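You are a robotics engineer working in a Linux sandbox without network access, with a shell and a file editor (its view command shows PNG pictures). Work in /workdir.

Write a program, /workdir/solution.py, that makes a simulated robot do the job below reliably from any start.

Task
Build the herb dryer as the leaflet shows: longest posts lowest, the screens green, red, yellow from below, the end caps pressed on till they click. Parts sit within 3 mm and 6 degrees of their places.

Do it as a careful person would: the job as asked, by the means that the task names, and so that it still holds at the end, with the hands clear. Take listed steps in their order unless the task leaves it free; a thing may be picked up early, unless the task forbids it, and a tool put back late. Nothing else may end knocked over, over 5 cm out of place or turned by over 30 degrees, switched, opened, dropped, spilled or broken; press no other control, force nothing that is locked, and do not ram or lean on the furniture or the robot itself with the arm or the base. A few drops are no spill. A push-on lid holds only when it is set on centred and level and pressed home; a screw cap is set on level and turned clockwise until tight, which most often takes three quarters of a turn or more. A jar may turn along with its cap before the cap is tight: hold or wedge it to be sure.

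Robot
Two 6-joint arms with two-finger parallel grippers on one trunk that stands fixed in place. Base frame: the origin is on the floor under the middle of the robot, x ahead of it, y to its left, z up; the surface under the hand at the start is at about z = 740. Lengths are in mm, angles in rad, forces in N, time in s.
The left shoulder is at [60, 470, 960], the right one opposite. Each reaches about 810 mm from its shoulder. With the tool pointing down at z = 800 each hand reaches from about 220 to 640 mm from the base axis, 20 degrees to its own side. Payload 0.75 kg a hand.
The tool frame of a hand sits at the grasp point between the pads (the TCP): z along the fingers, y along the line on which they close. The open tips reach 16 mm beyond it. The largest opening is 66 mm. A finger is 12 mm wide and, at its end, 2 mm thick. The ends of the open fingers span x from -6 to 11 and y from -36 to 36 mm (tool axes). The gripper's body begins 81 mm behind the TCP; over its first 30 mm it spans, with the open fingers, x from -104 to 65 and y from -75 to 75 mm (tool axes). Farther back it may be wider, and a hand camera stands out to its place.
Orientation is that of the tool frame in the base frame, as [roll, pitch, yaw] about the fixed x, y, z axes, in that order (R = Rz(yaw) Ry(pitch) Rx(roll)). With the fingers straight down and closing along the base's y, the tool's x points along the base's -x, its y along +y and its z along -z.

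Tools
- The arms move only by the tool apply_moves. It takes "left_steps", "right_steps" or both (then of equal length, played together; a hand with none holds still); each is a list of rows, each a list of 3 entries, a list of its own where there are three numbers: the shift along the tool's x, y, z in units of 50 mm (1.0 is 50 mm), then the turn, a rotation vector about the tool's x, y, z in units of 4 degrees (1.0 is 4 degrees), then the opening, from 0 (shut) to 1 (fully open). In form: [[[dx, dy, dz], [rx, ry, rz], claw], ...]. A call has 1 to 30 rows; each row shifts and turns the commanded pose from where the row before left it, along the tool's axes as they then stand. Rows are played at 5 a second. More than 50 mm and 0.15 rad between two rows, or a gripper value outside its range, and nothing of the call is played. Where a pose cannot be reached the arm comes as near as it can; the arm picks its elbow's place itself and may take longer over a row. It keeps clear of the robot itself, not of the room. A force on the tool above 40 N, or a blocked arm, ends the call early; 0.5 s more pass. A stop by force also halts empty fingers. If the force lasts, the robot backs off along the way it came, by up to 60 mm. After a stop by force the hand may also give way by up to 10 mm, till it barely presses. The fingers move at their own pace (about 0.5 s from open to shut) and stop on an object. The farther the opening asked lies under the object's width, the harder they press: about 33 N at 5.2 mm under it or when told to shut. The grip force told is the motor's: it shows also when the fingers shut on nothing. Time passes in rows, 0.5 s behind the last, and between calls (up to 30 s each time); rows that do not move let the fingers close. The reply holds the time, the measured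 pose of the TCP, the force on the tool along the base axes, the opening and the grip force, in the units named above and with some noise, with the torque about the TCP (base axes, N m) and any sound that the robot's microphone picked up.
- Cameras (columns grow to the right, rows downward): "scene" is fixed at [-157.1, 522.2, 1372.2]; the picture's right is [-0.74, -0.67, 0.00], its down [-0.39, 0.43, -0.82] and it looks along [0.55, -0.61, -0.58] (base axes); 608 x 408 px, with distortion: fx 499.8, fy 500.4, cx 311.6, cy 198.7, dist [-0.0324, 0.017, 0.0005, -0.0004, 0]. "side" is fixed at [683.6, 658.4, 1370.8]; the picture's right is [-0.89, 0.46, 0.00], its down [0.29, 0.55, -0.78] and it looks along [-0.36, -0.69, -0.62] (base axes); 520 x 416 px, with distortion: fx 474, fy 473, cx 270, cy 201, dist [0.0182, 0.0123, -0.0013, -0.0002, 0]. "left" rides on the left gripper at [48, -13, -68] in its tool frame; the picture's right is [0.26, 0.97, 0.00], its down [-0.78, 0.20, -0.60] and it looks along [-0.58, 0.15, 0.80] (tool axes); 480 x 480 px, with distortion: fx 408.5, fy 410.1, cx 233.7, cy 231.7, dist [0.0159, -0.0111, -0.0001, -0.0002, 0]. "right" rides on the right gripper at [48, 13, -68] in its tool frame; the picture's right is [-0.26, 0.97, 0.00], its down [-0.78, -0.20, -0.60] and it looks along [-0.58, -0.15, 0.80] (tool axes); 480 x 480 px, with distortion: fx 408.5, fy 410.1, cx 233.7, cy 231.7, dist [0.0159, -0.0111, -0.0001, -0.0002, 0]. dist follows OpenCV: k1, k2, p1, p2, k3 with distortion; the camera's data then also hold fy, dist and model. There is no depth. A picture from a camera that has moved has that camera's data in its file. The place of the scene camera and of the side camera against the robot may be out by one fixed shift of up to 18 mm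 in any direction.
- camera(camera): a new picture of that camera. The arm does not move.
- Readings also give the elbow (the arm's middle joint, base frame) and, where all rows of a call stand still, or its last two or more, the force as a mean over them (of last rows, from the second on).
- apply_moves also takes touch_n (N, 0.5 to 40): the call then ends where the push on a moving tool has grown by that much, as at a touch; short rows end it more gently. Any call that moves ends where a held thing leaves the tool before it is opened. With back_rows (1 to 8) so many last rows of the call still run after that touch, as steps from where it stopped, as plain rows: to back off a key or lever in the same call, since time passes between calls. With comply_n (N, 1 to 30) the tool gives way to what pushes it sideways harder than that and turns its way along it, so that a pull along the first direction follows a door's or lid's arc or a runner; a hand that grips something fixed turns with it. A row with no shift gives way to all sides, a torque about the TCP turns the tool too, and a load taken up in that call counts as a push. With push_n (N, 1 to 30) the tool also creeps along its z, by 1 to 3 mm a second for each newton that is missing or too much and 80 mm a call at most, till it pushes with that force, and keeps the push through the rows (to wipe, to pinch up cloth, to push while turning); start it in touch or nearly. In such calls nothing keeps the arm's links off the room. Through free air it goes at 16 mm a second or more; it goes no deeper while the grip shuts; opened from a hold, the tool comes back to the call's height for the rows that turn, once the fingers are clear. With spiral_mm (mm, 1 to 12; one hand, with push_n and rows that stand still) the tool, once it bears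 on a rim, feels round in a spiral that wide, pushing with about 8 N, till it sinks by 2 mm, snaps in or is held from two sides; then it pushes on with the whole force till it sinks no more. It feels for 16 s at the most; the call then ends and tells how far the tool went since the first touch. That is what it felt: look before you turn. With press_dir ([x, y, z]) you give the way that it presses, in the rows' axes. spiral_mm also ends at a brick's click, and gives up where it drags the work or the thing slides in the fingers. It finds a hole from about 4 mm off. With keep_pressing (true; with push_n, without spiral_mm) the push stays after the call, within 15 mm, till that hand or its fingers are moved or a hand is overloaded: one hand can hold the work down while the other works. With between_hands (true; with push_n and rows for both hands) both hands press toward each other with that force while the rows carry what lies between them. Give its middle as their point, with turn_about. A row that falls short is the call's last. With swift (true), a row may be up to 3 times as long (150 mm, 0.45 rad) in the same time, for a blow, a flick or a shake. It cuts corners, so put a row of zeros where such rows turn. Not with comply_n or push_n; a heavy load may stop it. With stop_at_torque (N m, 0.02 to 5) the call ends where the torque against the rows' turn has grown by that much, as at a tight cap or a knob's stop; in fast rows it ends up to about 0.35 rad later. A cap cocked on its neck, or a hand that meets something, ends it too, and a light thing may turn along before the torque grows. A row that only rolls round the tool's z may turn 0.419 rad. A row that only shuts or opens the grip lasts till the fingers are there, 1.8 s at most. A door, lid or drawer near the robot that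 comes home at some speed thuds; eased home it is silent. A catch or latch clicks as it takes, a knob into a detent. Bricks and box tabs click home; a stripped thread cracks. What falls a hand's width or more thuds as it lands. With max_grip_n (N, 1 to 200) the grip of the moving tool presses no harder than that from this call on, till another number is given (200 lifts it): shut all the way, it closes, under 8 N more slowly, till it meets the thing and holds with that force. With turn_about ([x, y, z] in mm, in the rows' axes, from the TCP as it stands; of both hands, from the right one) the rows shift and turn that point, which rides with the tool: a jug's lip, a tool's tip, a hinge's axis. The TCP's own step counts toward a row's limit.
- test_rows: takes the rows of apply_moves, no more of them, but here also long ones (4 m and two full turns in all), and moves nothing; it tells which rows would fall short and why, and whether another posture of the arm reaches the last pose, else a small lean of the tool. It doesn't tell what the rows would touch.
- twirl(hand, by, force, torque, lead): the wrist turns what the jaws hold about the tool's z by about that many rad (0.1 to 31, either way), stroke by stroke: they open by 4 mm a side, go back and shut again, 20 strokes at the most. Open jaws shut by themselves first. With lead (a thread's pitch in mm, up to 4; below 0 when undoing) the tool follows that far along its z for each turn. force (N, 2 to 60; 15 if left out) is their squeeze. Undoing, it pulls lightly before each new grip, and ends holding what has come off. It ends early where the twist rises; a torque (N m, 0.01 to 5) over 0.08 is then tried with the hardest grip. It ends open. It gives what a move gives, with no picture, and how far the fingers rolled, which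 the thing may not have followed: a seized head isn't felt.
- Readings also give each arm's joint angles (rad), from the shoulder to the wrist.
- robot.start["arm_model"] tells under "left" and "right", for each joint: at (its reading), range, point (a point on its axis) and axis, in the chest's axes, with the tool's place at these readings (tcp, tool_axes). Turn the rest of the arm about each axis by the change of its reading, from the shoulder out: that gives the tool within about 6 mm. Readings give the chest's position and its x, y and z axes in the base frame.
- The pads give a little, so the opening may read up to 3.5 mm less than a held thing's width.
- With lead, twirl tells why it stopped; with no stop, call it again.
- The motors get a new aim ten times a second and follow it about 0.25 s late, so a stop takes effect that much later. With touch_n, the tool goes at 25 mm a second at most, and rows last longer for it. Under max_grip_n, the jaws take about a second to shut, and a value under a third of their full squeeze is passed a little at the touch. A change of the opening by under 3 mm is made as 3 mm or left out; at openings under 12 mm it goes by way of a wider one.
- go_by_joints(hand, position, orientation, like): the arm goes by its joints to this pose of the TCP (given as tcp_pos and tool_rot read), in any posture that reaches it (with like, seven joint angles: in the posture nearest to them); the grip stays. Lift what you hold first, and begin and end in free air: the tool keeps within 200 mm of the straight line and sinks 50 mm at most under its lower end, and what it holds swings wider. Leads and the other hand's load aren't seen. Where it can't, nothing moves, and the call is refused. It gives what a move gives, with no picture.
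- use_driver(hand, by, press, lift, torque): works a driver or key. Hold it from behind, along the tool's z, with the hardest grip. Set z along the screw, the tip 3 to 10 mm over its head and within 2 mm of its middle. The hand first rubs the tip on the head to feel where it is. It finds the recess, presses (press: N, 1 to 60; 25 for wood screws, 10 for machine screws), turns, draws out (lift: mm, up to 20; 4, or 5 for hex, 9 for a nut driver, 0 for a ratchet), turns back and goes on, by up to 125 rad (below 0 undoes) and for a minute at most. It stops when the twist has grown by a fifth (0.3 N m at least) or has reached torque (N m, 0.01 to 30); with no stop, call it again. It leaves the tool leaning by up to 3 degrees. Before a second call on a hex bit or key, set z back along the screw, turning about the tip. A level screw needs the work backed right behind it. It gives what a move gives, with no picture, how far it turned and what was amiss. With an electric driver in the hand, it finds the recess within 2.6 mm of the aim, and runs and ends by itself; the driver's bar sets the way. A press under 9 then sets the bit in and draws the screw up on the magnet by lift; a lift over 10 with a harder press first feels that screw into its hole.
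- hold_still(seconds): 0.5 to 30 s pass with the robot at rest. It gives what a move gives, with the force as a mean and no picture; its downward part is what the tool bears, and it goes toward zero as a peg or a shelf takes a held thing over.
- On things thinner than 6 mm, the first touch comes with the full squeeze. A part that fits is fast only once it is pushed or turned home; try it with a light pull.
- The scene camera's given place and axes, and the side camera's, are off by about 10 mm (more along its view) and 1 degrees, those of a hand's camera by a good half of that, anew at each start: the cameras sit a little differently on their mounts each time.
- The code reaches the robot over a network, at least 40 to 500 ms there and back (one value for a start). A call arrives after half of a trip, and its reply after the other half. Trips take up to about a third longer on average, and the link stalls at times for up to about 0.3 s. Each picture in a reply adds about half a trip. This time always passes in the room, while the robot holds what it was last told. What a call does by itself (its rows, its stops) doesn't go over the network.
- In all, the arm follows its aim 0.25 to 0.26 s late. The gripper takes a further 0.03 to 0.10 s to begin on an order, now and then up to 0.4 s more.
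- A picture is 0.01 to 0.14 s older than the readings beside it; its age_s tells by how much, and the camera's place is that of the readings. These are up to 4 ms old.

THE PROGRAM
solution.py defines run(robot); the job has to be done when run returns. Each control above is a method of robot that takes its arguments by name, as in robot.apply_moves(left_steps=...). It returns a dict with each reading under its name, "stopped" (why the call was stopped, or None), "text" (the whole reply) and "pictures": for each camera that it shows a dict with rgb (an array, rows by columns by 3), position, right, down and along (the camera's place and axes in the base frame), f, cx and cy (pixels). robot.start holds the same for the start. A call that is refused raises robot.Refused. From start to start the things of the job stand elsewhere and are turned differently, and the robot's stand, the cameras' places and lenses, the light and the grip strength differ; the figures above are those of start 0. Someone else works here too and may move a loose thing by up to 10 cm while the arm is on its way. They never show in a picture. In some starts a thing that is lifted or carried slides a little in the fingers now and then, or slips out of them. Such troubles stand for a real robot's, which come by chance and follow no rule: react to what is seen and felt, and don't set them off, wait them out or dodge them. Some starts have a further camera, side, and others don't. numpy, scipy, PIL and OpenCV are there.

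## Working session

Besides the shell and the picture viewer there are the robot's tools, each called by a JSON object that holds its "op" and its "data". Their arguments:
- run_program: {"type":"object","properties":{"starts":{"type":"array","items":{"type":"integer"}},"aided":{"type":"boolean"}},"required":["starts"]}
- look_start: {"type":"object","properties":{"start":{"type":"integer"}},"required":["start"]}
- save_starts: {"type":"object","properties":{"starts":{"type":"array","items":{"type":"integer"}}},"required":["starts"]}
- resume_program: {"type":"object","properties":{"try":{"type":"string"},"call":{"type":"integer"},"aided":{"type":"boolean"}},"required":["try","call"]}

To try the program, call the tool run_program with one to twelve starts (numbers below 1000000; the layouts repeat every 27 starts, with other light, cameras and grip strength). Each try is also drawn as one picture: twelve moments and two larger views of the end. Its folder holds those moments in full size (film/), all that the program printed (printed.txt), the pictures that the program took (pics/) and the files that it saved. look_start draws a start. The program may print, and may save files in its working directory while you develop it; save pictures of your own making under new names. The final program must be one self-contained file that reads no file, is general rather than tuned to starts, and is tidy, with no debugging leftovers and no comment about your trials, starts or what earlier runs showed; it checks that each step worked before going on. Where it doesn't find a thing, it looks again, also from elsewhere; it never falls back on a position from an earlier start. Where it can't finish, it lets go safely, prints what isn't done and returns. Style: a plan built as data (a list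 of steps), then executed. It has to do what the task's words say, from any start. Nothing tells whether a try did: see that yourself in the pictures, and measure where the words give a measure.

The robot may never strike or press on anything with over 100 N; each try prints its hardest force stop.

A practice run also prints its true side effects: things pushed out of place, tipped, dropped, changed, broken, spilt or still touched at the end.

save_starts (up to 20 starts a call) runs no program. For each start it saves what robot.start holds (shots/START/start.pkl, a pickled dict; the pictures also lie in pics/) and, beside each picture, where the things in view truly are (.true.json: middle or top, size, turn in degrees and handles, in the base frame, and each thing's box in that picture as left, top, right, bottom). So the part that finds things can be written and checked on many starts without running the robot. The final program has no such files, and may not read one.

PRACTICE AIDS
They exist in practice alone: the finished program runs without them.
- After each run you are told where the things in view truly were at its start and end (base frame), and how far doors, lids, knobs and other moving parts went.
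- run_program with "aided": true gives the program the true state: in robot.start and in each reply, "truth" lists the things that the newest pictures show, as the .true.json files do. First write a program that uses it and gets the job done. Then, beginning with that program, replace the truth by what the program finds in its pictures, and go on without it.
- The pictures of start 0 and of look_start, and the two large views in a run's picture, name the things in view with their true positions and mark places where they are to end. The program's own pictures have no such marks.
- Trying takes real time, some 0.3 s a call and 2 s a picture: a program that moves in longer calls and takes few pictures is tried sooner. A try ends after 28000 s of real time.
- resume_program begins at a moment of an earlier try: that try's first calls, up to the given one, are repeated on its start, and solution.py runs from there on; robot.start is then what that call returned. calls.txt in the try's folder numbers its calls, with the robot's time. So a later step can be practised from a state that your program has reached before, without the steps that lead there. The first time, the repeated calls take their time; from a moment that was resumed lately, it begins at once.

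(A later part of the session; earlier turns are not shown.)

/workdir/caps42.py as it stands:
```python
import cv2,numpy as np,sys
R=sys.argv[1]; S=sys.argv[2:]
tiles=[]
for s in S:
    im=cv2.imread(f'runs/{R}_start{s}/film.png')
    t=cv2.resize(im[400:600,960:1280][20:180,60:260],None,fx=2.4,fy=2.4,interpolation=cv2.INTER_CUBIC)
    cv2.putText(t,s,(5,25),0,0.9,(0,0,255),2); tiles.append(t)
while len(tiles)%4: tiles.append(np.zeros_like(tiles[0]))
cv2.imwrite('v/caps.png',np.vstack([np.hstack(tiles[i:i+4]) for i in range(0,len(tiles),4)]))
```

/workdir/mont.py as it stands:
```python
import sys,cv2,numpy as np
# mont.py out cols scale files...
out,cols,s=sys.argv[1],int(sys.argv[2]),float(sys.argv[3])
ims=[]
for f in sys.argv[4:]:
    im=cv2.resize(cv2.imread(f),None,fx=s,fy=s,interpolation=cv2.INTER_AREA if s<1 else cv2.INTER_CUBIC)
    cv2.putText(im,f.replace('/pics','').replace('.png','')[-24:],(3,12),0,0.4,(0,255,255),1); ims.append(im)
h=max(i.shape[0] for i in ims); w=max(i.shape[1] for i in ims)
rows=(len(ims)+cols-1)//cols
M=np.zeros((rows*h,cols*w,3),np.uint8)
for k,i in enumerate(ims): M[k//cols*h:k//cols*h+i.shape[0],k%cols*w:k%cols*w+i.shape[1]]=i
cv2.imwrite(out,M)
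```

{"op": "run_program", "data": {"starts": [180,181,182,183,184,185,186,187,188,189,190,191]}}

```text
start 180: the program ran to its end; ended at 1260 s after 808 calls; force stops 0; side effects: none; picture: runs/048_start180/film.png
truly, at the start (base frame, mm): long post middle [540.0, 38.0, 794.0], turned -90.0 degrees; long post middle [460.0, -270.0, 794.0], turned -90.0 degrees; long post middle [380.0, 90.0, 794.0], turned -90.0 degrees; long post middle [460.0, -218.0, 794.0], turned -90.0 degrees; green drying screen middle [360.0, 215.0, 769.0], turned -90.0 degrees; medium post middle [625.0, -341.0, 775.0], turned -163.0 degrees; medium post middle [499.0, 50.0, 787.0], turned -15.0 degrees; medium post middle [407.0, -245.0, 787.0], turned -48.0 degrees; medium post middle [303.0, 28.0, 787.0], turned -66.0 degrees; red drying screen middle [510.0, -395.0, 769.0], turned -90.0 degrees; short post middle [335.0, -237.0, 784.0], turned -103.0 degrees; short post middle [432.0, 31.0, 784.0], turned -162.0 degrees; short post middle [495.0, -249.0, 784.0], turned -112.0 degrees; short post middle [619.0, 181.0, 772.0], turned 31.0 degrees; yellow drying screen middle [510.0, 215.0, 769.0], turned -90.0 degrees; muslin cover middle [360.0, -395.0, 773.0], turned -90.0 degrees
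truly, at the end (base frame, mm): long post middle [414.0, -20.0, 814.0], turned -108.0 degrees; long post middle [415.0, -160.0, 814.0], turned -67.0 degrees; long post middle [506.0, -20.0, 814.0], turned -107.0 degrees; long post middle [507.0, -160.0, 814.0], turned -8.0 degrees; green drying screen middle [460.0, -90.0, 837.0], turned -90.0 degrees; medium post middle [507.0, -160.0, 881.0], turned -158.0 degrees; medium post middle [414.0, -20.0, 881.0], turned -20.0 degrees; medium post middle [415.0, -160.0, 881.0], turned -36.0 degrees; medium post middle [506.0, -20.0, 881.0], turned -86.0 degrees; red drying screen middle [461.0, -91.0, 897.0], turned -90.0 degrees; short post middle [507.0, -161.0, 938.0], turned -48.0 degrees; short post middle [415.0, -20.0, 938.0], turned -161.0 degrees; short post middle [415.0, -161.0, 938.0], turned -111.0 degrees; short post middle [507.0, -21.0, 938.0], turned -19.0 degrees; yellow drying screen middle [461.0, -91.0, 943.0], turned -90.0 degrees; muslin cover middle [461.0, -91.0, 965.0], turned -90.0 degrees
The dryer is built and all four caps have clicked.

start 181: the program ran to its end; ended at 1346 s after 843 calls; force stops 0; side effects: none; picture: runs/048_start181/film.png
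truly, at the start (base frame, mm): long post middle [540.0, 38.0, 794.0], turned -90.0 degrees; long post middle [460.0, -270.0, 794.0], turned -90.0 degrees; long post middle [380.0, 90.0, 794.0], turned -90.0 degrees; long post middle [460.0, -218.0, 794.0], turned -90.0 degrees; green drying screen middle [360.0, 215.0, 769.0], turned -90.0 degrees; medium post middle [636.0, -235.0, 775.0], turned -21.0 degrees; medium post middle [594.0, 158.0, 787.0], turned -144.0 degrees; medium post middle [367.0, -243.0, 787.0], turned 90.0 degrees; medium post middle [326.0, 24.0, 787.0], turned 80.0 degrees; red drying screen middle [510.0, -395.0, 769.0], turned -90.0 degrees; short post middle [644.0, -342.0, 750.0], turned -86.0 degrees; short post middle [600.0, 81.0, 784.0], turned -54.0 degrees; short post middle [295.0, -211.0, 784.0], turned -37.0 degrees; short post middle [274.0, 41.0, 784.0], turned -91.0 degrees; yellow drying screen middle [510.0, 215.0, 769.0], turned -90.0 degrees; muslin cover middle [360.0, -395.0, 773.0], turned -90.0 degrees
truly, at the end (base frame, mm): long post middle [506.0, -20.0, 814.0], turned -104.0 degrees; long post middle [414.0, -160.0, 814.0], turned -80.0 degrees; long post middle [414.0, -20.0, 814.0], turned -89.0 degrees; long post middle [506.0, -160.0, 814.0], turned -134.0 degrees; green drying screen middle [461.0, -90.0, 837.0], turned -90.0 degrees; medium post middle [506.0, -21.0, 881.0], turned -5.0 degrees; medium post middle [414.0, -20.0, 881.0], turned 169.0 degrees; medium post middle [414.0, -160.0, 881.0], turned 96.0 degrees; medium post middle [507.0, -160.0, 881.0], turned 44.0 degrees; red drying screen middle [460.0, -90.0, 897.0], turned -90.0 degrees; short post middle [414.0, -160.0, 938.0],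 turned -125.0 degrees; short post middle [506.0, -21.0, 938.0], turned -69.0 degrees; short post middle [414.0, -20.0, 938.0], turned -31.0 degrees; short post middle [506.0, -160.0, 938.0], turned 178.0 degrees; yellow drying screen middle [460.0, -90.0, 943.0], turned -90.0 degrees; muslin cover middle [460.0, -90.0, 965.0], turned -90.0 degrees
The dryer is built and all four caps have clicked.

start 182: the program ran to its end; ended at 1464 s after 896 calls; force stops 0; side effects: none; picture: runs/048_start182/film.png
truly, at the start (base frame, mm): long post middle [540.0, -12.0, 794.0], turned -90.0 degrees; long post middle [460.0, -320.0, 794.0], turned -90.0 degrees; long post middle [380.0, 40.0, 794.0], turned -90.0 degrees; long post middle [460.0, -268.0, 794.0], turned -90.0 degrees; green drying screen middle [360.0, 165.0, 769.0], turned -90.0 degrees; medium post middle [582.0, -315.0, 787.0], turned 173.0 degrees; medium post middle [370.0, -52.0, 787.0], turned 90.0 degrees; medium post middle [534.0, -256.0, 787.0], turned -82.0 degrees; medium post middle [493.0, -16.0, 787.0], turned -112.0 degrees; red drying screen middle [510.0, -445.0, 769.0], turned -90.0 degrees; short post middle [638.0, -269.0, 755.0], turned -93.0 degrees; short post middle [643.0, 46.0, 750.0], turned 92.0 degrees; short post middle [318.0, -273.0, 784.0], turned -139.0 degrees; short post middle [438.0, -22.0, 784.0], turned 74.0 degrees; yellow drying screen middle [510.0, 165.0, 769.0], turned -90.0 degrees; muslin cover middle [360.0, -445.0, 773.0], turned -90.0 degrees
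truly, at the end (base frame, mm): long post middle [506.0, -70.0, 814.0], turned -67.0 degrees; long post middle [414.0, -210.0, 814.0], turned -79.0 degrees; long post middle [414.0, -69.0, 814.0], turned -100.0 degrees; long post middle [506.0, -210.0, 814.0], turned -128.0 degrees; green drying screen middle [460.0, -139.0, 837.0], turned -90.0 degrees; medium post middle [507.0, -70.0, 881.0], turned -157.0 degrees; medium post middle [506.0, -210.0, 881.0], turned 129.0 degrees; medium post middle [414.0, -209.0, 881.0], turned -2.0 degrees; medium post middle [414.0, -69.0, 881.0], turned -92.0 degrees; red drying screen middle [461.0, -139.0, 897.0], turned -90.0 degrees; short post middle [415.0, -69.0, 938.0], turned 31.0 degrees; short post middle [414.0, -209.0, 938.0], turned -75.0 degrees; short post middle [506.0, -210.0, 938.0], turned -171.0 degrees; short post middle [507.0, -69.0, 938.0], turned 122.0 degrees; yellow drying screen middle [461.0, -139.0, 943.0], turned -91.0 degrees; muslin cover middle [460.0, -139.0, 965.0], turned -91.0 degrees
The dryer is built and all four caps have clicked.

start 183: the program ran to its end; ended at 1369 s after 843 calls; force stops 0; side effects: none; picture: runs/048_start183/film.png
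truly, at the start (base frame, mm): long post middle [540.0, 38.0, 794.0], turned -90.0 degrees; long post middle [460.0, -270.0, 794.0], turned -90.0 degrees; long post middle [380.0, 90.0, 794.0], turned -90.0 degrees; long post middle [460.0, -218.0, 794.0], turned -90.0 degrees; green drying screen middle [360.0, 215.0, 769.0], turned -90.0 degrees; medium post middle [339.0, -281.0, 787.0], turned -163.0 degrees; medium post middle [581.0, 79.0, 787.0], turned -4.0 degrees; medium post middle [596.0, -349.0, 787.0], turned 55.0 degrees; medium post middle [649.0, 213.0, 750.0], turned 91.0 degrees; red drying screen middle [510.0, -395.0, 769.0], turned -90.0 degrees; short post middle [594.0, -245.0, 784.0], turned -2.0 degrees; short post middle [444.0, 101.0, 784.0], turned 71.0 degrees; short post middle [641.0, -316.0, 750.0], turned -94.0 degrees; short post middle [306.0, 104.0, 784.0], turned -144.0 degrees; yellow drying screen middle [510.0, 215.0, 769.0], turned -90.0 degrees; muslin cover middle [360.0, -395.0, 773.0], turned -90.0 degrees
truly, at the end (base frame, mm): long post middle [506.0, -20.0, 814.0], turned -92.0 degrees; long post middle [414.0, -160.0, 814.0], turned -78.0 degrees; long post middle [414.0, -20.0, 814.0], turned -92.0 degrees; long post middle [506.0, -160.0, 814.0], turned -123.0 degrees; green drying screen middle [460.0, -90.0, 837.0], turned -90.0 degrees; medium post middle [414.0, -21.0, 881.0], turned -140.0 degrees; medium post middle [506.0, -20.0, 881.0], turned -18.0 degrees; medium post middle [507.0, -160.0, 881.0], turned 72.0 degrees; medium post middle [414.0, -160.0, 881.0], turned 109.0 degrees; red drying screen middle [461.0, -91.0, 897.0], turned -90.0 degrees; short post middle [506.0, -160.0, 938.0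], turned -20.0 degrees; short post middle [414.0, -20.0, 938.0], turned 93.0 degrees; short post middle [415.0, -160.0, 938.0], turned 134.0 degrees; short post middle [506.0, -20.0, 938.0], turned -174.0 degrees; yellow drying screen middle [461.0, -90.0, 943.0], turned -90.0 degrees; muslin cover middle [460.0, -90.0, 965.0], turned -90.0 degrees
The dryer is built and all four caps have clicked.

start 184: the program ran to its end; ended at 1510 s after 908 calls; force stops 0; side effects: none; picture: runs/048_start184/film.png
truly, at the start (base frame, mm): long post middle [540.0, 38.0, 794.0], turned -90.0 degrees; long post middle [460.0, -270.0, 794.0], turned -90.0 degrees; long post middle [380.0, 90.0, 794.0], turned -90.0 degrees; long post middle [460.0, -218.0, 794.0], turned -90.0 degrees; green drying screen middle [360.0, 215.0, 769.0], turned -90.0 degrees; medium post middle [505.0, -215.0, 787.0], turned -97.0 degrees; medium post middle [599.0, 173.0, 787.0], turned -2.0 degrees; medium post middle [283.0, -238.0, 787.0], turned -99.0 degrees; medium post middle [644.0, 68.0, 750.0], turned -93.0 degrees; red drying screen middle [510.0, -395.0, 769.0], turned -90.0 degrees; short post middle [553.0, -288.0, 784.0], turned -33.0 degrees; short post middle [517.0, 105.0, 784.0], turned 175.0 degrees; short post middle [416.0, -237.0, 784.0], turned 12.0 degrees; short post middle [273.0, -11.0, 784.0], turned 70.0 degrees; yellow drying screen middle [510.0, 215.0, 769.0], turned -90.0 degrees; muslin cover middle [360.0, -395.0, 773.0], turned -90.0 degrees
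truly, at the end (base frame, mm): long post middle [506.0, -20.0, 814.0], turned -97.0 degrees; long post middle [506.0, -160.0, 814.0], turned -88.0 degrees; long post middle [414.0, -20.0, 814.0], turned -94.0 degrees; long post middle [414.0, -160.0, 814.0], turned -88.0 degrees; green drying screen middle [460.0, -90.0, 837.0], turned -90.0 degrees; medium post middle [506.0, -160.0, 881.0], turned -133.0 degrees; medium post middle [506.0, -20.0, 881.0], turned -25.0 degrees; medium post middle [414.0, -21.0, 881.0], turned -101.0 degrees; medium post middle [414.0, -160.0, 881.0], turned 158.0 degrees; red drying screen middle [460.0, -90.0, 897.0], turned -90.0 degrees; short post middle [506.0, -160.0, 938.0], turned -32.0 degrees; short post middle [413.0, -20.0, 938.0], turned -155.0 degrees; short post middle [414.0, -160.0, 938.0], turned 22.0 degrees; short post middle [505.0, -20.0, 938.0], turned -16.0 degrees; yellow drying screen middle [459.0, -90.0, 943.0], turned -90.0 degrees; muslin cover middle [459.0, -90.0, 965.0], turned -90.0 degrees
fit end cap: the end cap is not where it was seen
The dryer is built and all four caps have clicked.

start 185: the program ran to its end; ended at 1507 s after 894 calls; force stops 0; side effects: none; picture: runs/048_start185/film.png
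truly, at the start (base frame, mm): long post middle [590.0, -12.0, 794.0], turned -90.0 degrees; long post middle [510.0, -320.0, 794.0], turned -90.0 degrees; long post middle [430.0, 40.0, 794.0], turned -90.0 degrees; long post middle [510.0, -268.0, 794.0], turned -90.0 degrees; green drying screen middle [410.0, 165.0, 769.0], turned -90.0 degrees; medium post middle [652.0, -465.0, 787.0], turned -55.0 degrees; medium post middle [644.0, 6.0, 787.0], turned 109.0 degrees; medium post middle [357.0, -328.0, 787.0], turned 103.0 degrees; medium post middle [651.0, 137.0, 787.0], turned 58.0 degrees; red drying screen middle [560.0, -445.0, 769.0], turned -90.0 degrees; short post middle [343.0, -225.0, 784.0], turned -62.0 degrees; short post middle [325.0, 182.0, 784.0], turned -7.0 degrees; short post middle [648.0, -286.0, 784.0], turned 141.0 degrees; short post middle [669.0, -37.0, 772.0], turned 38.0 degrees; yellow drying screen middle [560.0, 165.0, 769.0], turned -90.0 degrees; muslin cover middle [410.0, -445.0, 773.0], turned -90.0 degrees
truly, at the end (base frame, mm): long post middle [556.0, -70.0, 814.0], turned -85.0 degrees; long post middle [464.0, -210.0, 814.0], turned -72.0 degrees; long post middle [464.0, -70.0, 814.0], turned -105.0 degrees; long post middle [556.0, -210.0, 814.0], turned -127.0 degrees; green drying screen middle [510.0, -140.0, 837.0], turned -90.0 degrees; medium post middle [557.0, -210.0, 881.0], turned -24.0 degrees; medium post middle [556.0, -70.0, 881.0], turned 100.0 degrees; medium post middle [464.0, -210.0, 881.0], turned 106.0 degrees; medium post middle [465.0, -70.0, 881.0], turned 41.0 degrees; red drying screen middle [511.0, -141.0, 897.0], turned -90.0 degrees; short post middle [464.0, -211.0, 938.0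], turned -74.0 degrees; short post middle [556.0, -70.0, 938.0], turned -38.0 degrees; short post middle [557.0, -210.0, 938.0], turned 143.0 degrees; short post middle [464.0, -70.0, 938.0], turned 45.0 degrees; yellow drying screen middle [510.0, -141.0, 943.0], turned -90.0 degrees; muslin cover middle [510.0, -140.0, 965.0], turned -90.0 degrees
fit end cap: the end cap is not where it was seen
The dryer is built and all four caps have clicked.

start 186: the program ran to its end; ended at 1464 s after 838 calls; force stops 0; side effects: none; picture: runs/048_start186/film.png
truly, at the start (base frame, mm): long post middle [540.0, -12.0, 794.0], turned -90.0 degrees; long post middle [460.0, -320.0, 794.0], turned -90.0 degrees; long post middle [380.0, 40.0, 794.0], turned -90.0 degrees; long post middle [460.0, -268.0, 794.0], turned -90.0 degrees; green drying screen middle [360.0, 165.0, 769.0], turned -90.0 degrees; medium post middle [597.0, -333.0, 787.0], turned -94.0 degrees; medium post middle [305.0, -28.0, 787.0], turned 174.0 degrees; medium post middle [417.0, -308.0, 787.0], turned 154.0 degrees; medium post middle [641.0, 85.0, 750.0], turned 88.0 degrees; red drying screen middle [510.0, -445.0, 769.0], turned -90.0 degrees; short post middle [306.0, -314.0, 784.0], turned 132.0 degrees; short post middle [326.0, 17.0, 784.0], turned 52.0 degrees; short post middle [358.0, -296.0, 784.0], turned -106.0 degrees; short post middle [274.0, 176.0, 784.0], turned 6.0 degrees; yellow drying screen middle [510.0, 165.0, 769.0], turned -90.0 degrees; muslin cover middle [360.0, -445.0, 773.0], turned -90.0 degrees
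truly, at the end (base frame, mm): long post middle [507.0, -70.0, 814.0], turned -87.0 degrees; long post middle [414.0, -210.0, 814.0], turned -70.0 degrees; long post middle [414.0, -70.0, 814.0], turned -96.0 degrees; long post middle [506.0, -210.0, 814.0], turned -132.0 degrees; green drying screen middle [460.0, -140.0, 837.0], turned -90.0 degrees; medium post middle [507.0, -70.0, 881.0], turned -64.0 degrees; medium post middle [507.0, -210.0, 881.0], turned 144.0 degrees; medium post middle [414.0, -70.0, 881.0], turned -179.0 degrees; medium post middle [415.0, -210.0, 881.0], turned 96.0 degrees; red drying screen middle [461.0, -140.0, 897.0], turned -90.0 degrees; short post middle [415.0, -209.0, 938.0], turned 133.0 degrees; short post middle [507.0, -70.0, 938.0], turned 33.0 degrees; short post middle [506.0, -210.0, 938.0], turned -102.0 degrees; short post middle [414.0, -70.0, 938.0], turned 130.0 degrees; yellow drying screen middle [461.0, -140.0, 943.0], turned -90.0 degrees; muslin cover middle [460.0, -140.0, 965.0], turned -90.0 degrees
The dryer is built and all four caps have clicked.

start 187: the program ran to its end; ended at 1656 s after 868 calls; force stops 0; side effects: none; picture: runs/048_start187/film.png
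truly, at the start (base frame, mm): long post middle [540.0, 138.0, 794.0], turned -90.0 degrees; long post middle [460.0, -170.0, 794.0], turned -90.0 degrees; long post middle [380.0, 190.0, 794.0], turned -90.0 degrees; long post middle [460.0, -118.0, 794.0], turned -90.0 degrees; green drying screen middle [360.0, 315.0, 769.0], turned -90.0 degrees; medium post middle [621.0, -257.0, 775.0], turned 113.0 degrees; medium post middle [418.0, 136.0, 787.0], turned 127.0 degrees; medium post middle [589.0, -87.0, 787.0], turned 160.0 degrees; medium post middle [596.0, 138.0, 787.0], turned 36.0 degrees; red drying screen middle [510.0, -295.0, 769.0], turned -90.0 degrees; short post middle [365.0, -126.0, 784.0], turned -90.0 degrees; short post middle [597.0, 297.0, 784.0], turned 176.0 degrees; short post middle [320.0, -175.0, 784.0], turned 43.0 degrees; short post middle [649.0, 211.0, 750.0], turned 94.0 degrees; yellow drying screen middle [510.0, 315.0, 769.0], turned -90.0 degrees; muslin cover middle [360.0, -295.0, 773.0], turned -90.0 degrees
truly, at the end (base frame, mm): long post middle [506.0, 80.0, 814.0], turned -98.0 degrees; long post middle [506.0, -60.0, 814.0], turned -83.0 degrees; long post middle [414.0, 80.0, 814.0], turned -102.0 degrees; long post middle [414.0, -60.0, 814.0], turned -78.0 degrees; green drying screen middle [460.0, 10.0, 837.0], turned -90.0 degrees; medium post middle [414.0, -60.0, 881.0], turned 104.0 degrees; medium post middle [413.0, 80.0, 881.0], turned 152.0 degrees; medium post middle [506.0, -60.0, 881.0], turned 139.0 degrees; medium post middle [505.0, 80.0, 881.0], turned 34.0 degrees; red drying screen middle [459.0, 10.0, 897.0], turned -90.0 degrees; short post middle [506.0, -59.0, 938.0], turned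 -34.0 degrees; short post middle [505.0, 81.0, 938.0], turned 133.0 degrees; short post middle [413.0, 80.0, 938.0], turned -179.0 degrees; short post middle [414.0, -60.0, 938.0], turned -53.0 degrees; yellow drying screen middle [459.0, 11.0, 943.0], turned -90.0 degrees; muslin cover middle [460.0, 11.0, 965.0], turned -90.0 degrees
The dryer is built and all four caps have clicked.

start 188: the program ran to its end; ended at 1451 s after 847 calls; force stops 0; side effects: none; picture: runs/048_start188/film.png
truly, at the start (base frame, mm): long post middle [540.0, 38.0, 794.0], turned -90.0 degrees; long post middle [460.0, -270.0, 794.0], turned -90.0 degrees; long post middle [380.0, 90.0, 794.0], turned -90.0 degrees; long post middle [460.0, -218.0, 794.0], turned -90.0 degrees; green drying screen middle [360.0, 215.0, 769.0], turned -90.0 degrees; medium post middle [350.0, -198.0, 787.0], turned 58.0 degrees; medium post middle [291.0, 15.0, 787.0], turned 70.0 degrees; medium post middle [588.0, -243.0, 787.0], turned 85.0 degrees; medium post middle [600.0, 226.0, 787.0], turned -57.0 degrees; red drying screen middle [510.0, -395.0, 769.0], turned -90.0 degrees; short post middle [618.0, -294.0, 772.0], turned -50.0 degrees; short post middle [597.0, 82.0, 784.0], turned 162.0 degrees; short post middle [650.0, -187.0, 750.0], turned 94.0 degrees; short post middle [468.0, 73.0, 784.0], turned -4.0 degrees; yellow drying screen middle [510.0, 215.0, 769.0], turned -90.0 degrees; muslin cover middle [360.0, -395.0, 773.0], turned -90.0 degrees
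truly, at the end (base frame, mm): long post middle [506.0, -19.0, 814.0], turned -101.0 degrees; long post middle [415.0, -160.0, 814.0], turned -79.0 degrees; long post middle [414.0, -20.0, 814.0], turned -99.0 degrees; long post middle [507.0, -160.0, 814.0], turned -124.0 degrees; green drying screen middle [461.0, -90.0, 837.0], turned -90.0 degrees; medium post middle [415.0, -160.0, 881.0], turned 53.0 degrees; medium post middle [507.0, -160.0, 881.0], turned -130.0 degrees; medium post middle [414.0, -20.0, 881.0], turned 104.0 degrees; medium post middle [506.0, -20.0, 881.0], turned -84.0 degrees; red drying screen middle [461.0, -90.0, 897.0], turned -90.0 degrees; short post middle [507.0, -160.0, 938.0], turned -36.0 degrees; short post middle [506.0, -20.0, 938.0], turned 153.0 degrees; short post middle [415.0, -160.0, 938.0], turned 86.0 degrees; short post middle [414.0, -20.0, 938.0], turned -12.0 degrees; yellow drying screen middle [460.0, -90.0, 943.0], turned -90.0 degrees; muslin cover middle [461.0, -90.0, 965.0], turned -90.0 degrees
The dryer is built and all four caps have clicked.

start 189: the program ran to its end; ended at 1632 s after 794 calls; force stops 0; side effects: none; picture: runs/048_start189/film.png
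truly, at the start (base frame, mm): long post middle [540.0, 88.0, 794.0], turned -90.0 degrees; long post middle [460.0, -220.0, 794.0], turned -90.0 degrees; long post middle [380.0, 140.0, 794.0], turned -90.0 degrees; long post middle [460.0, -168.0, 794.0], turned -90.0 degrees; green drying screen middle [360.0, 265.0, 769.0], turned -90.0 degrees; medium post middle [623.0, -251.0, 775.0], turned 136.0 degrees; medium post middle [273.0, 245.0, 787.0], turned 19.0 degrees; medium post middle [300.0, -233.0, 787.0], turned 107.0 degrees; medium post middle [375.0, 75.0, 787.0], turned 112.0 degrees; red drying screen middle [510.0, -345.0, 769.0], turned -90.0 degrees; short post middle [408.0, -191.0, 784.0], turned -51.0 degrees; short post middle [276.0, 169.0, 784.0], turned -69.0 degrees; short post middle [292.0, -116.0, 784.0], turned 159.0 degrees; short post middle [425.0, 114.0, 784.0], turned 81.0 degrees; yellow drying screen middle [510.0, 265.0, 769.0], turned -90.0 degrees; muslin cover middle [360.0, -345.0, 773.0], turned -90.0 degrees
truly, at the end (base frame, mm): long post middle [506.0, 30.0, 814.0], turned -104.0 degrees; long post middle [414.0, -110.0, 814.0], turned -74.0 degrees; long post middle [414.0, 30.0, 814.0], turned -89.0 degrees; long post middle [507.0, -110.0, 814.0], turned -121.0 degrees; green drying screen middle [461.0, -41.0, 837.0], turned -90.0 degrees; medium post middle [507.0, -110.0, 881.0], turned 154.0 degrees; medium post middle [506.0, 30.0, 881.0], turned 131.0 degrees; medium post middle [415.0, -111.0, 881.0], turned 113.0 degrees; medium post middle [414.0, 30.0, 881.0], turned 119.0 degrees; red drying screen middle [460.0, -40.0, 897.0], turned -90.0 degrees; short post middle [507.0, -110.0, 938.0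], turned -39.0 degrees; short post middle [414.0, 30.0, 938.0], turned 1.0 degrees; short post middle [415.0, -110.0, 938.0], turned 167.0 degrees; short post middle [505.0, 31.0, 938.0], turned 68.0 degrees; yellow drying screen middle [460.0, -40.0, 943.0], turned -90.0 degrees; muslin cover middle [460.0, -40.0, 965.0], turned -89.0 degrees
The dryer is built and all four caps have clicked.

start 190: the program ran to its end; ended at 1371 s after 807 calls; force stops 0; side effects: none; picture: runs/048_start190/film.png
truly, at the start (base frame, mm): long post middle [590.0, 88.0, 794.0], turned -90.0 degrees; long post middle [510.0, -220.0, 794.0], turned -90.0 degrees; long post middle [430.0, 140.0, 794.0], turned -90.0 degrees; long post middle [510.0, -168.0, 794.0], turned -90.0 degrees; green drying screen middle [410.0, 265.0, 769.0], turned -90.0 degrees; medium post middle [396.0, -186.0, 787.0], turned 167.0 degrees; medium post middle [643.0, 98.0, 787.0], turned -158.0 degrees; medium post middle [339.0, -162.0, 787.0], turned 137.0 degrees; medium post middle [651.0, 154.0, 787.0], turned -164.0 degrees; red drying screen middle [560.0, -345.0, 769.0], turned -90.0 degrees; short post middle [630.0, -223.0, 784.0], turned -65.0 degrees; short post middle [486.0, 97.0, 784.0], turned -176.0 degrees; short post middle [572.0, -230.0, 784.0], turned -125.0 degrees; short post middle [304.0, 80.0, 772.0], turned 155.0 degrees; yellow drying screen middle [560.0, 265.0, 769.0], turned -90.0 degrees; muslin cover middle [410.0, -345.0, 773.0], turned -90.0 degrees
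truly, at the end (base frame, mm): long post middle [556.0, 30.0, 814.0], turned -89.0 degrees; long post middle [556.0, -110.0, 814.0], turned -85.0 degrees; long post middle [464.0, 30.0, 814.0], turned -99.0 degrees; long post middle [465.0, -110.0, 814.0], turned -78.0 degrees; green drying screen middle [511.0, -40.0, 837.0], turned -90.0 degrees; medium post middle [465.0, -110.0, 881.0], turned 174.0 degrees; medium post middle [465.0, 30.0, 881.0], turned -175.0 degrees; medium post middle [557.0, -110.0, 881.0], turned 124.0 degrees; medium post middle [557.0, 30.0, 881.0], turned -176.0 degrees; red drying screen middle [511.0, -40.0, 897.0], turned -90.0 degrees; short post middle [556.0, -110.0, 938.0], turned -27.0 degrees; short post middle [557.0, 30.0, 938.0], turned -173.0 degrees; short post middle [465.0, -109.0, 938.0], turned -106.0 degrees; short post middle [464.0, 30.0, 938.0], turned -71.0 degrees; yellow drying screen middle [511.0, -39.0, 943.0], turned -90.0 degrees; muslin cover middle [511.0, -40.0, 965.0], turned -90.0 degrees
The dryer is built and all four caps have clicked.

start 191: the program ran to its end; ended at 1257 s after 818 calls; force stops 0; side effects: none; picture: runs/048_start191/film.png
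truly, at the start (base frame, mm): long post middle [590.0, -12.0, 794.0], turned -90.0 degrees; long post middle [510.0, -320.0, 794.0], turned -90.0 degrees; long post middle [430.0, 40.0, 794.0], turned -90.0 degrees; long post middle [510.0, -268.0, 794.0], turned -90.0 degrees; green drying screen middle [410.0, 165.0, 769.0], turned -90.0 degrees; medium post middle [352.0, -256.0, 787.0], turned -18.0 degrees; medium post middle [322.0, 38.0, 787.0], turned 113.0 degrees; medium post middle [639.0, -278.0, 787.0], turned -51.0 degrees; medium post middle [323.0, 116.0, 787.0], turned -38.0 degrees; red drying screen middle [560.0, -445.0, 769.0], turned -90.0 degrees; short post middle [360.0, -302.0, 784.0], turned 104.0 degrees; short post middle [554.0, 34.0, 784.0], turned 171.0 degrees; short post middle [553.0, -320.0, 784.0], turned -152.0 degrees; short post middle [320.0, -64.0, 784.0], turned -107.0 degrees; yellow drying screen middle [560.0, 165.0, 769.0], turned -90.0 degrees; muslin cover middle [410.0, -445.0, 773.0], turned -90.0 degrees
truly, at the end (base frame, mm): long post middle [556.0, -70.0, 814.0], turned -84.0 degrees; long post middle [464.0, -210.0, 814.0], turned -75.0 degrees; long post middle [464.0, -70.0, 814.0], turned -99.0 degrees; long post middle [556.0, -210.0, 814.0], turned -129.0 degrees; green drying screen middle [511.0, -140.0, 837.0], turned -90.0 degrees; medium post middle [464.0, -210.0, 881.0], turned -68.0 degrees; medium post middle [464.0, -70.0, 881.0], turned 105.0 degrees; medium post middle [556.0, -210.0, 881.0], turned -58.0 degrees; medium post middle [556.0, -70.0, 881.0], turned -66.0 degrees; red drying screen middle [510.0, -140.0, 897.0], turned -90.0 degrees; short post middle [465.0, -210.0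, 938.0], turned 104.0 degrees; short post middle [464.0, -70.0, 938.0], turned 132.0 degrees; short post middle [556.0, -210.0, 938.0], turned -153.0 degrees; short post middle [556.0, -70.0, 938.0], turned -127.0 degrees; yellow drying screen middle [511.0, -140.0, 943.0], turned -90.0 degrees; muslin cover middle [511.0, -140.0, 965.0], turned -90.0 degrees
The dryer is built and all four caps have clicked.
```

```bash
cd /workdir; cmp solution.py exp/final_e.py && cmp solution.py runs/048_start180/solution.py && echo "solution.py is the version that ran"
F=""; for s in $(seq 180 191); do F="$F $(ls runs/048_start$s/pics/*.png | sort -t/ -k4 -n | tail -1)"; done; python mont.py v/m.png 4 0.95 $F; python caps42.py 048 $(seq 180 191); cat runs/048_*/printed.txt | sort | uniq -c
```

```text
solution.py is the version that ran
     12 The dryer is built and all four caps have clicked.
      2 fit end cap: the end cap is not where it was seen
```

View /workdir/v/m.png

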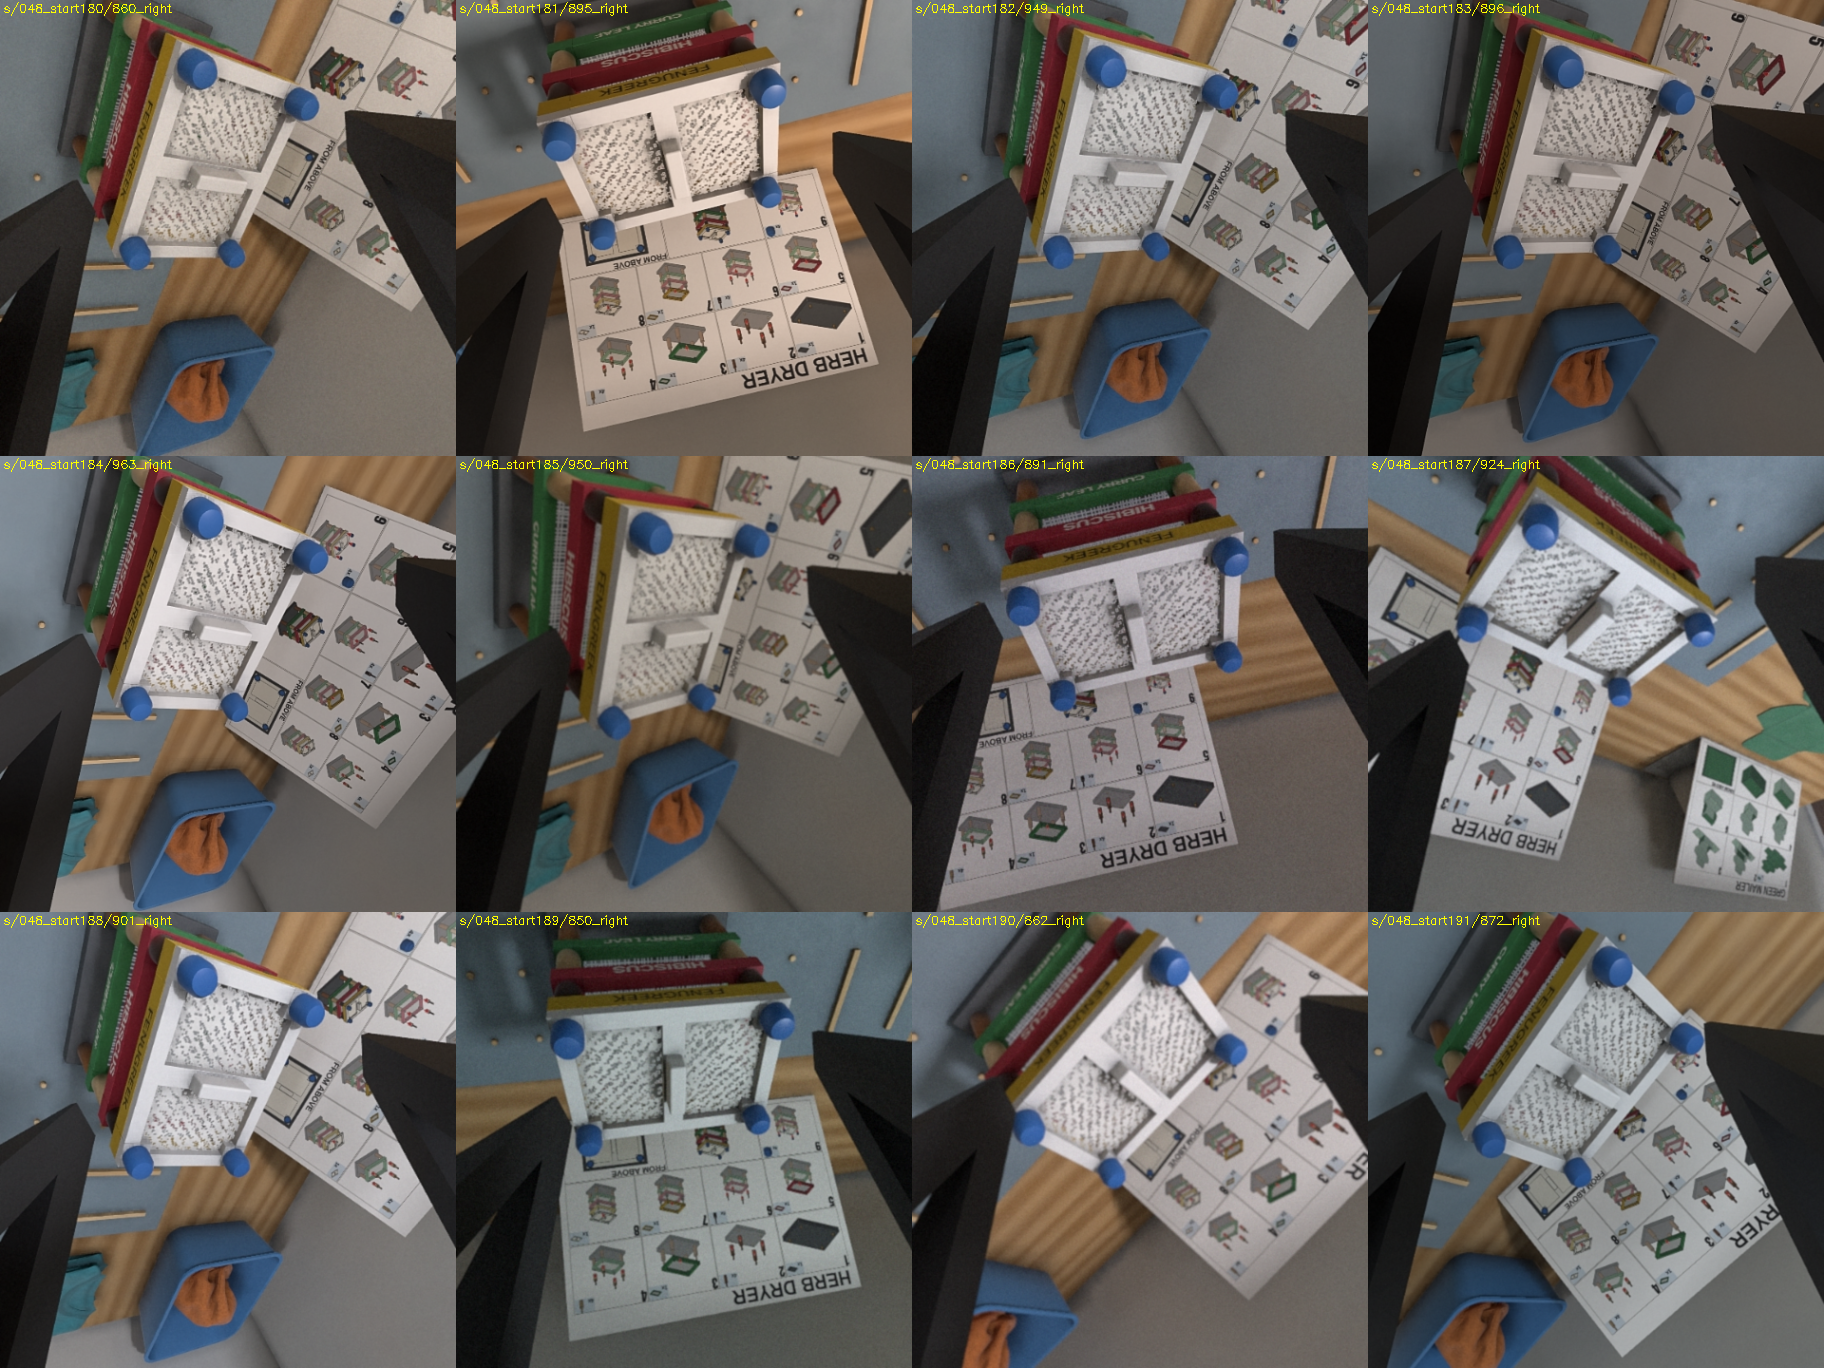

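View /workdir/v/caps.png

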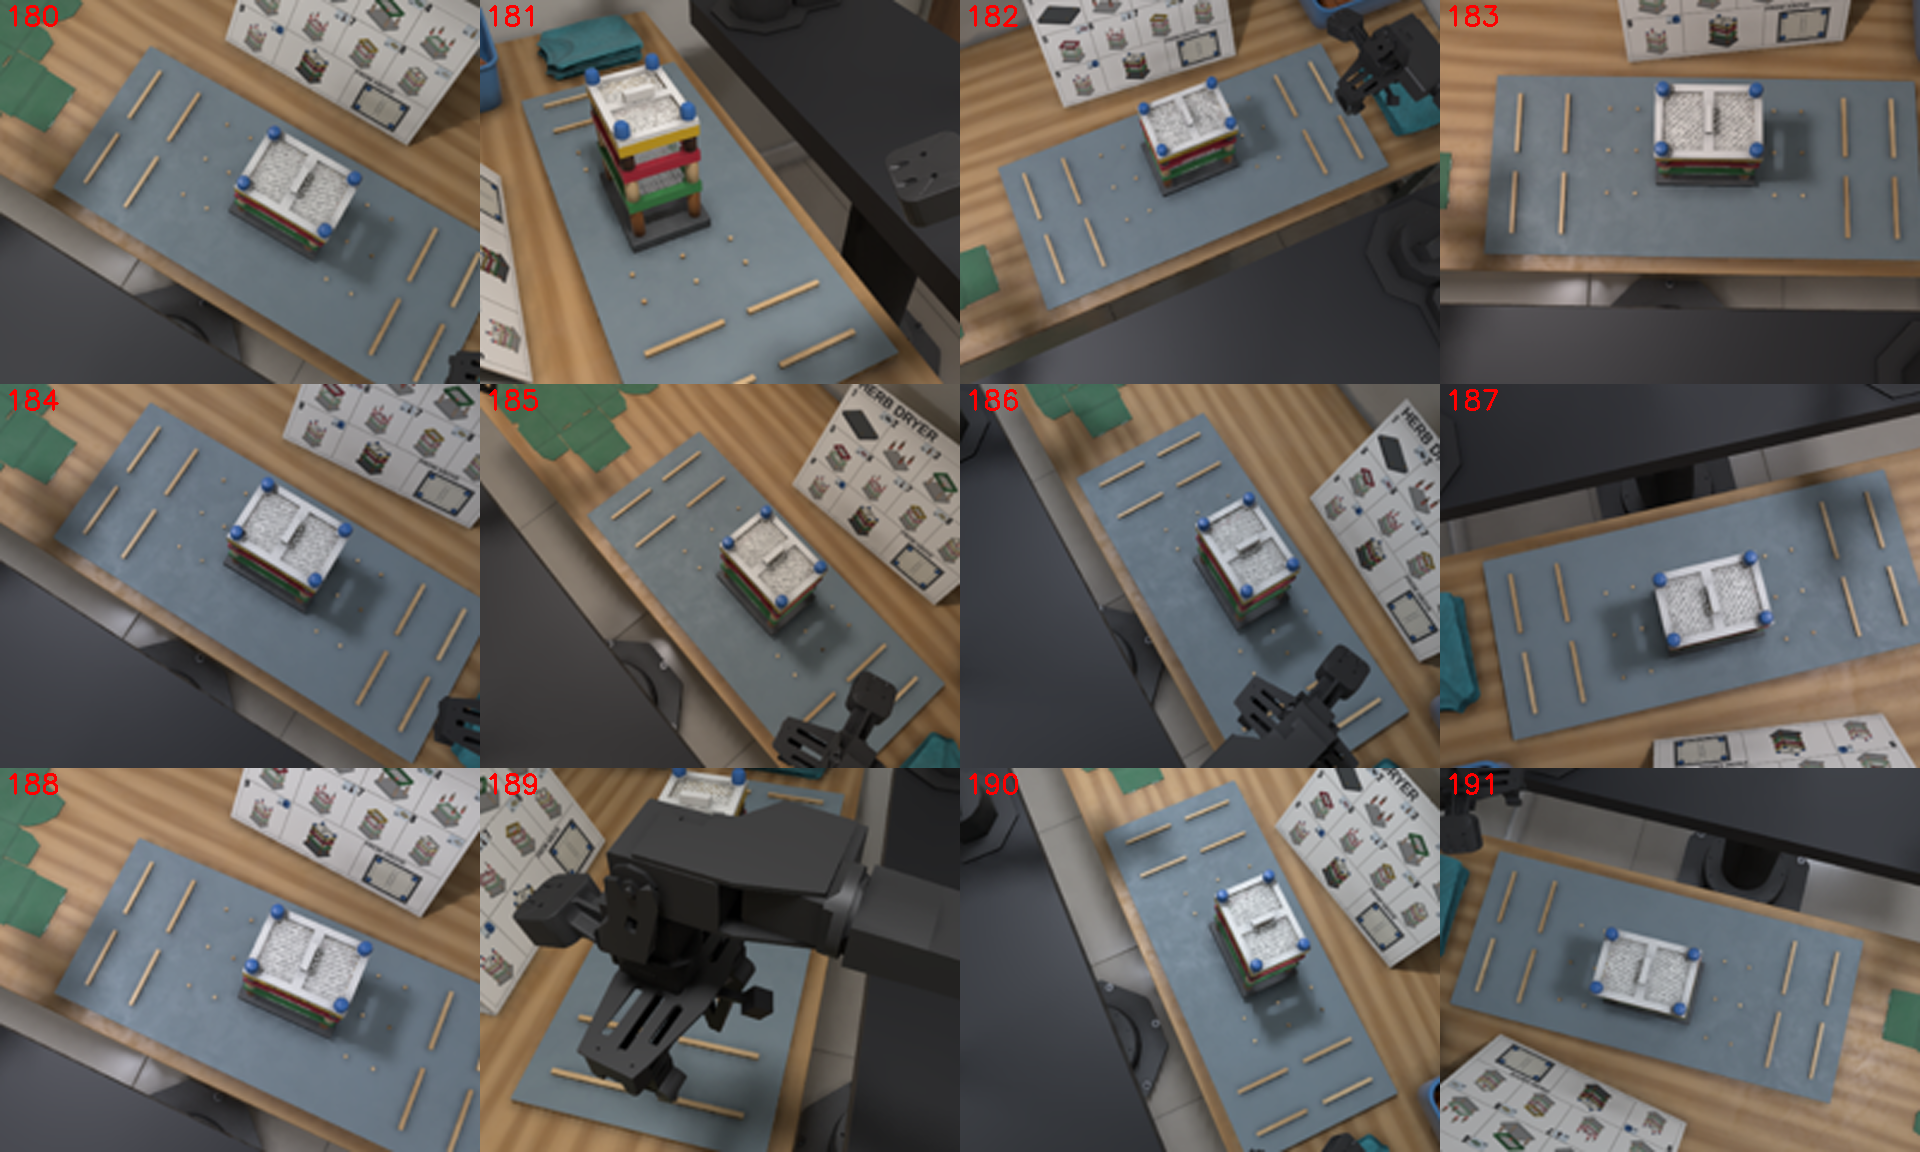

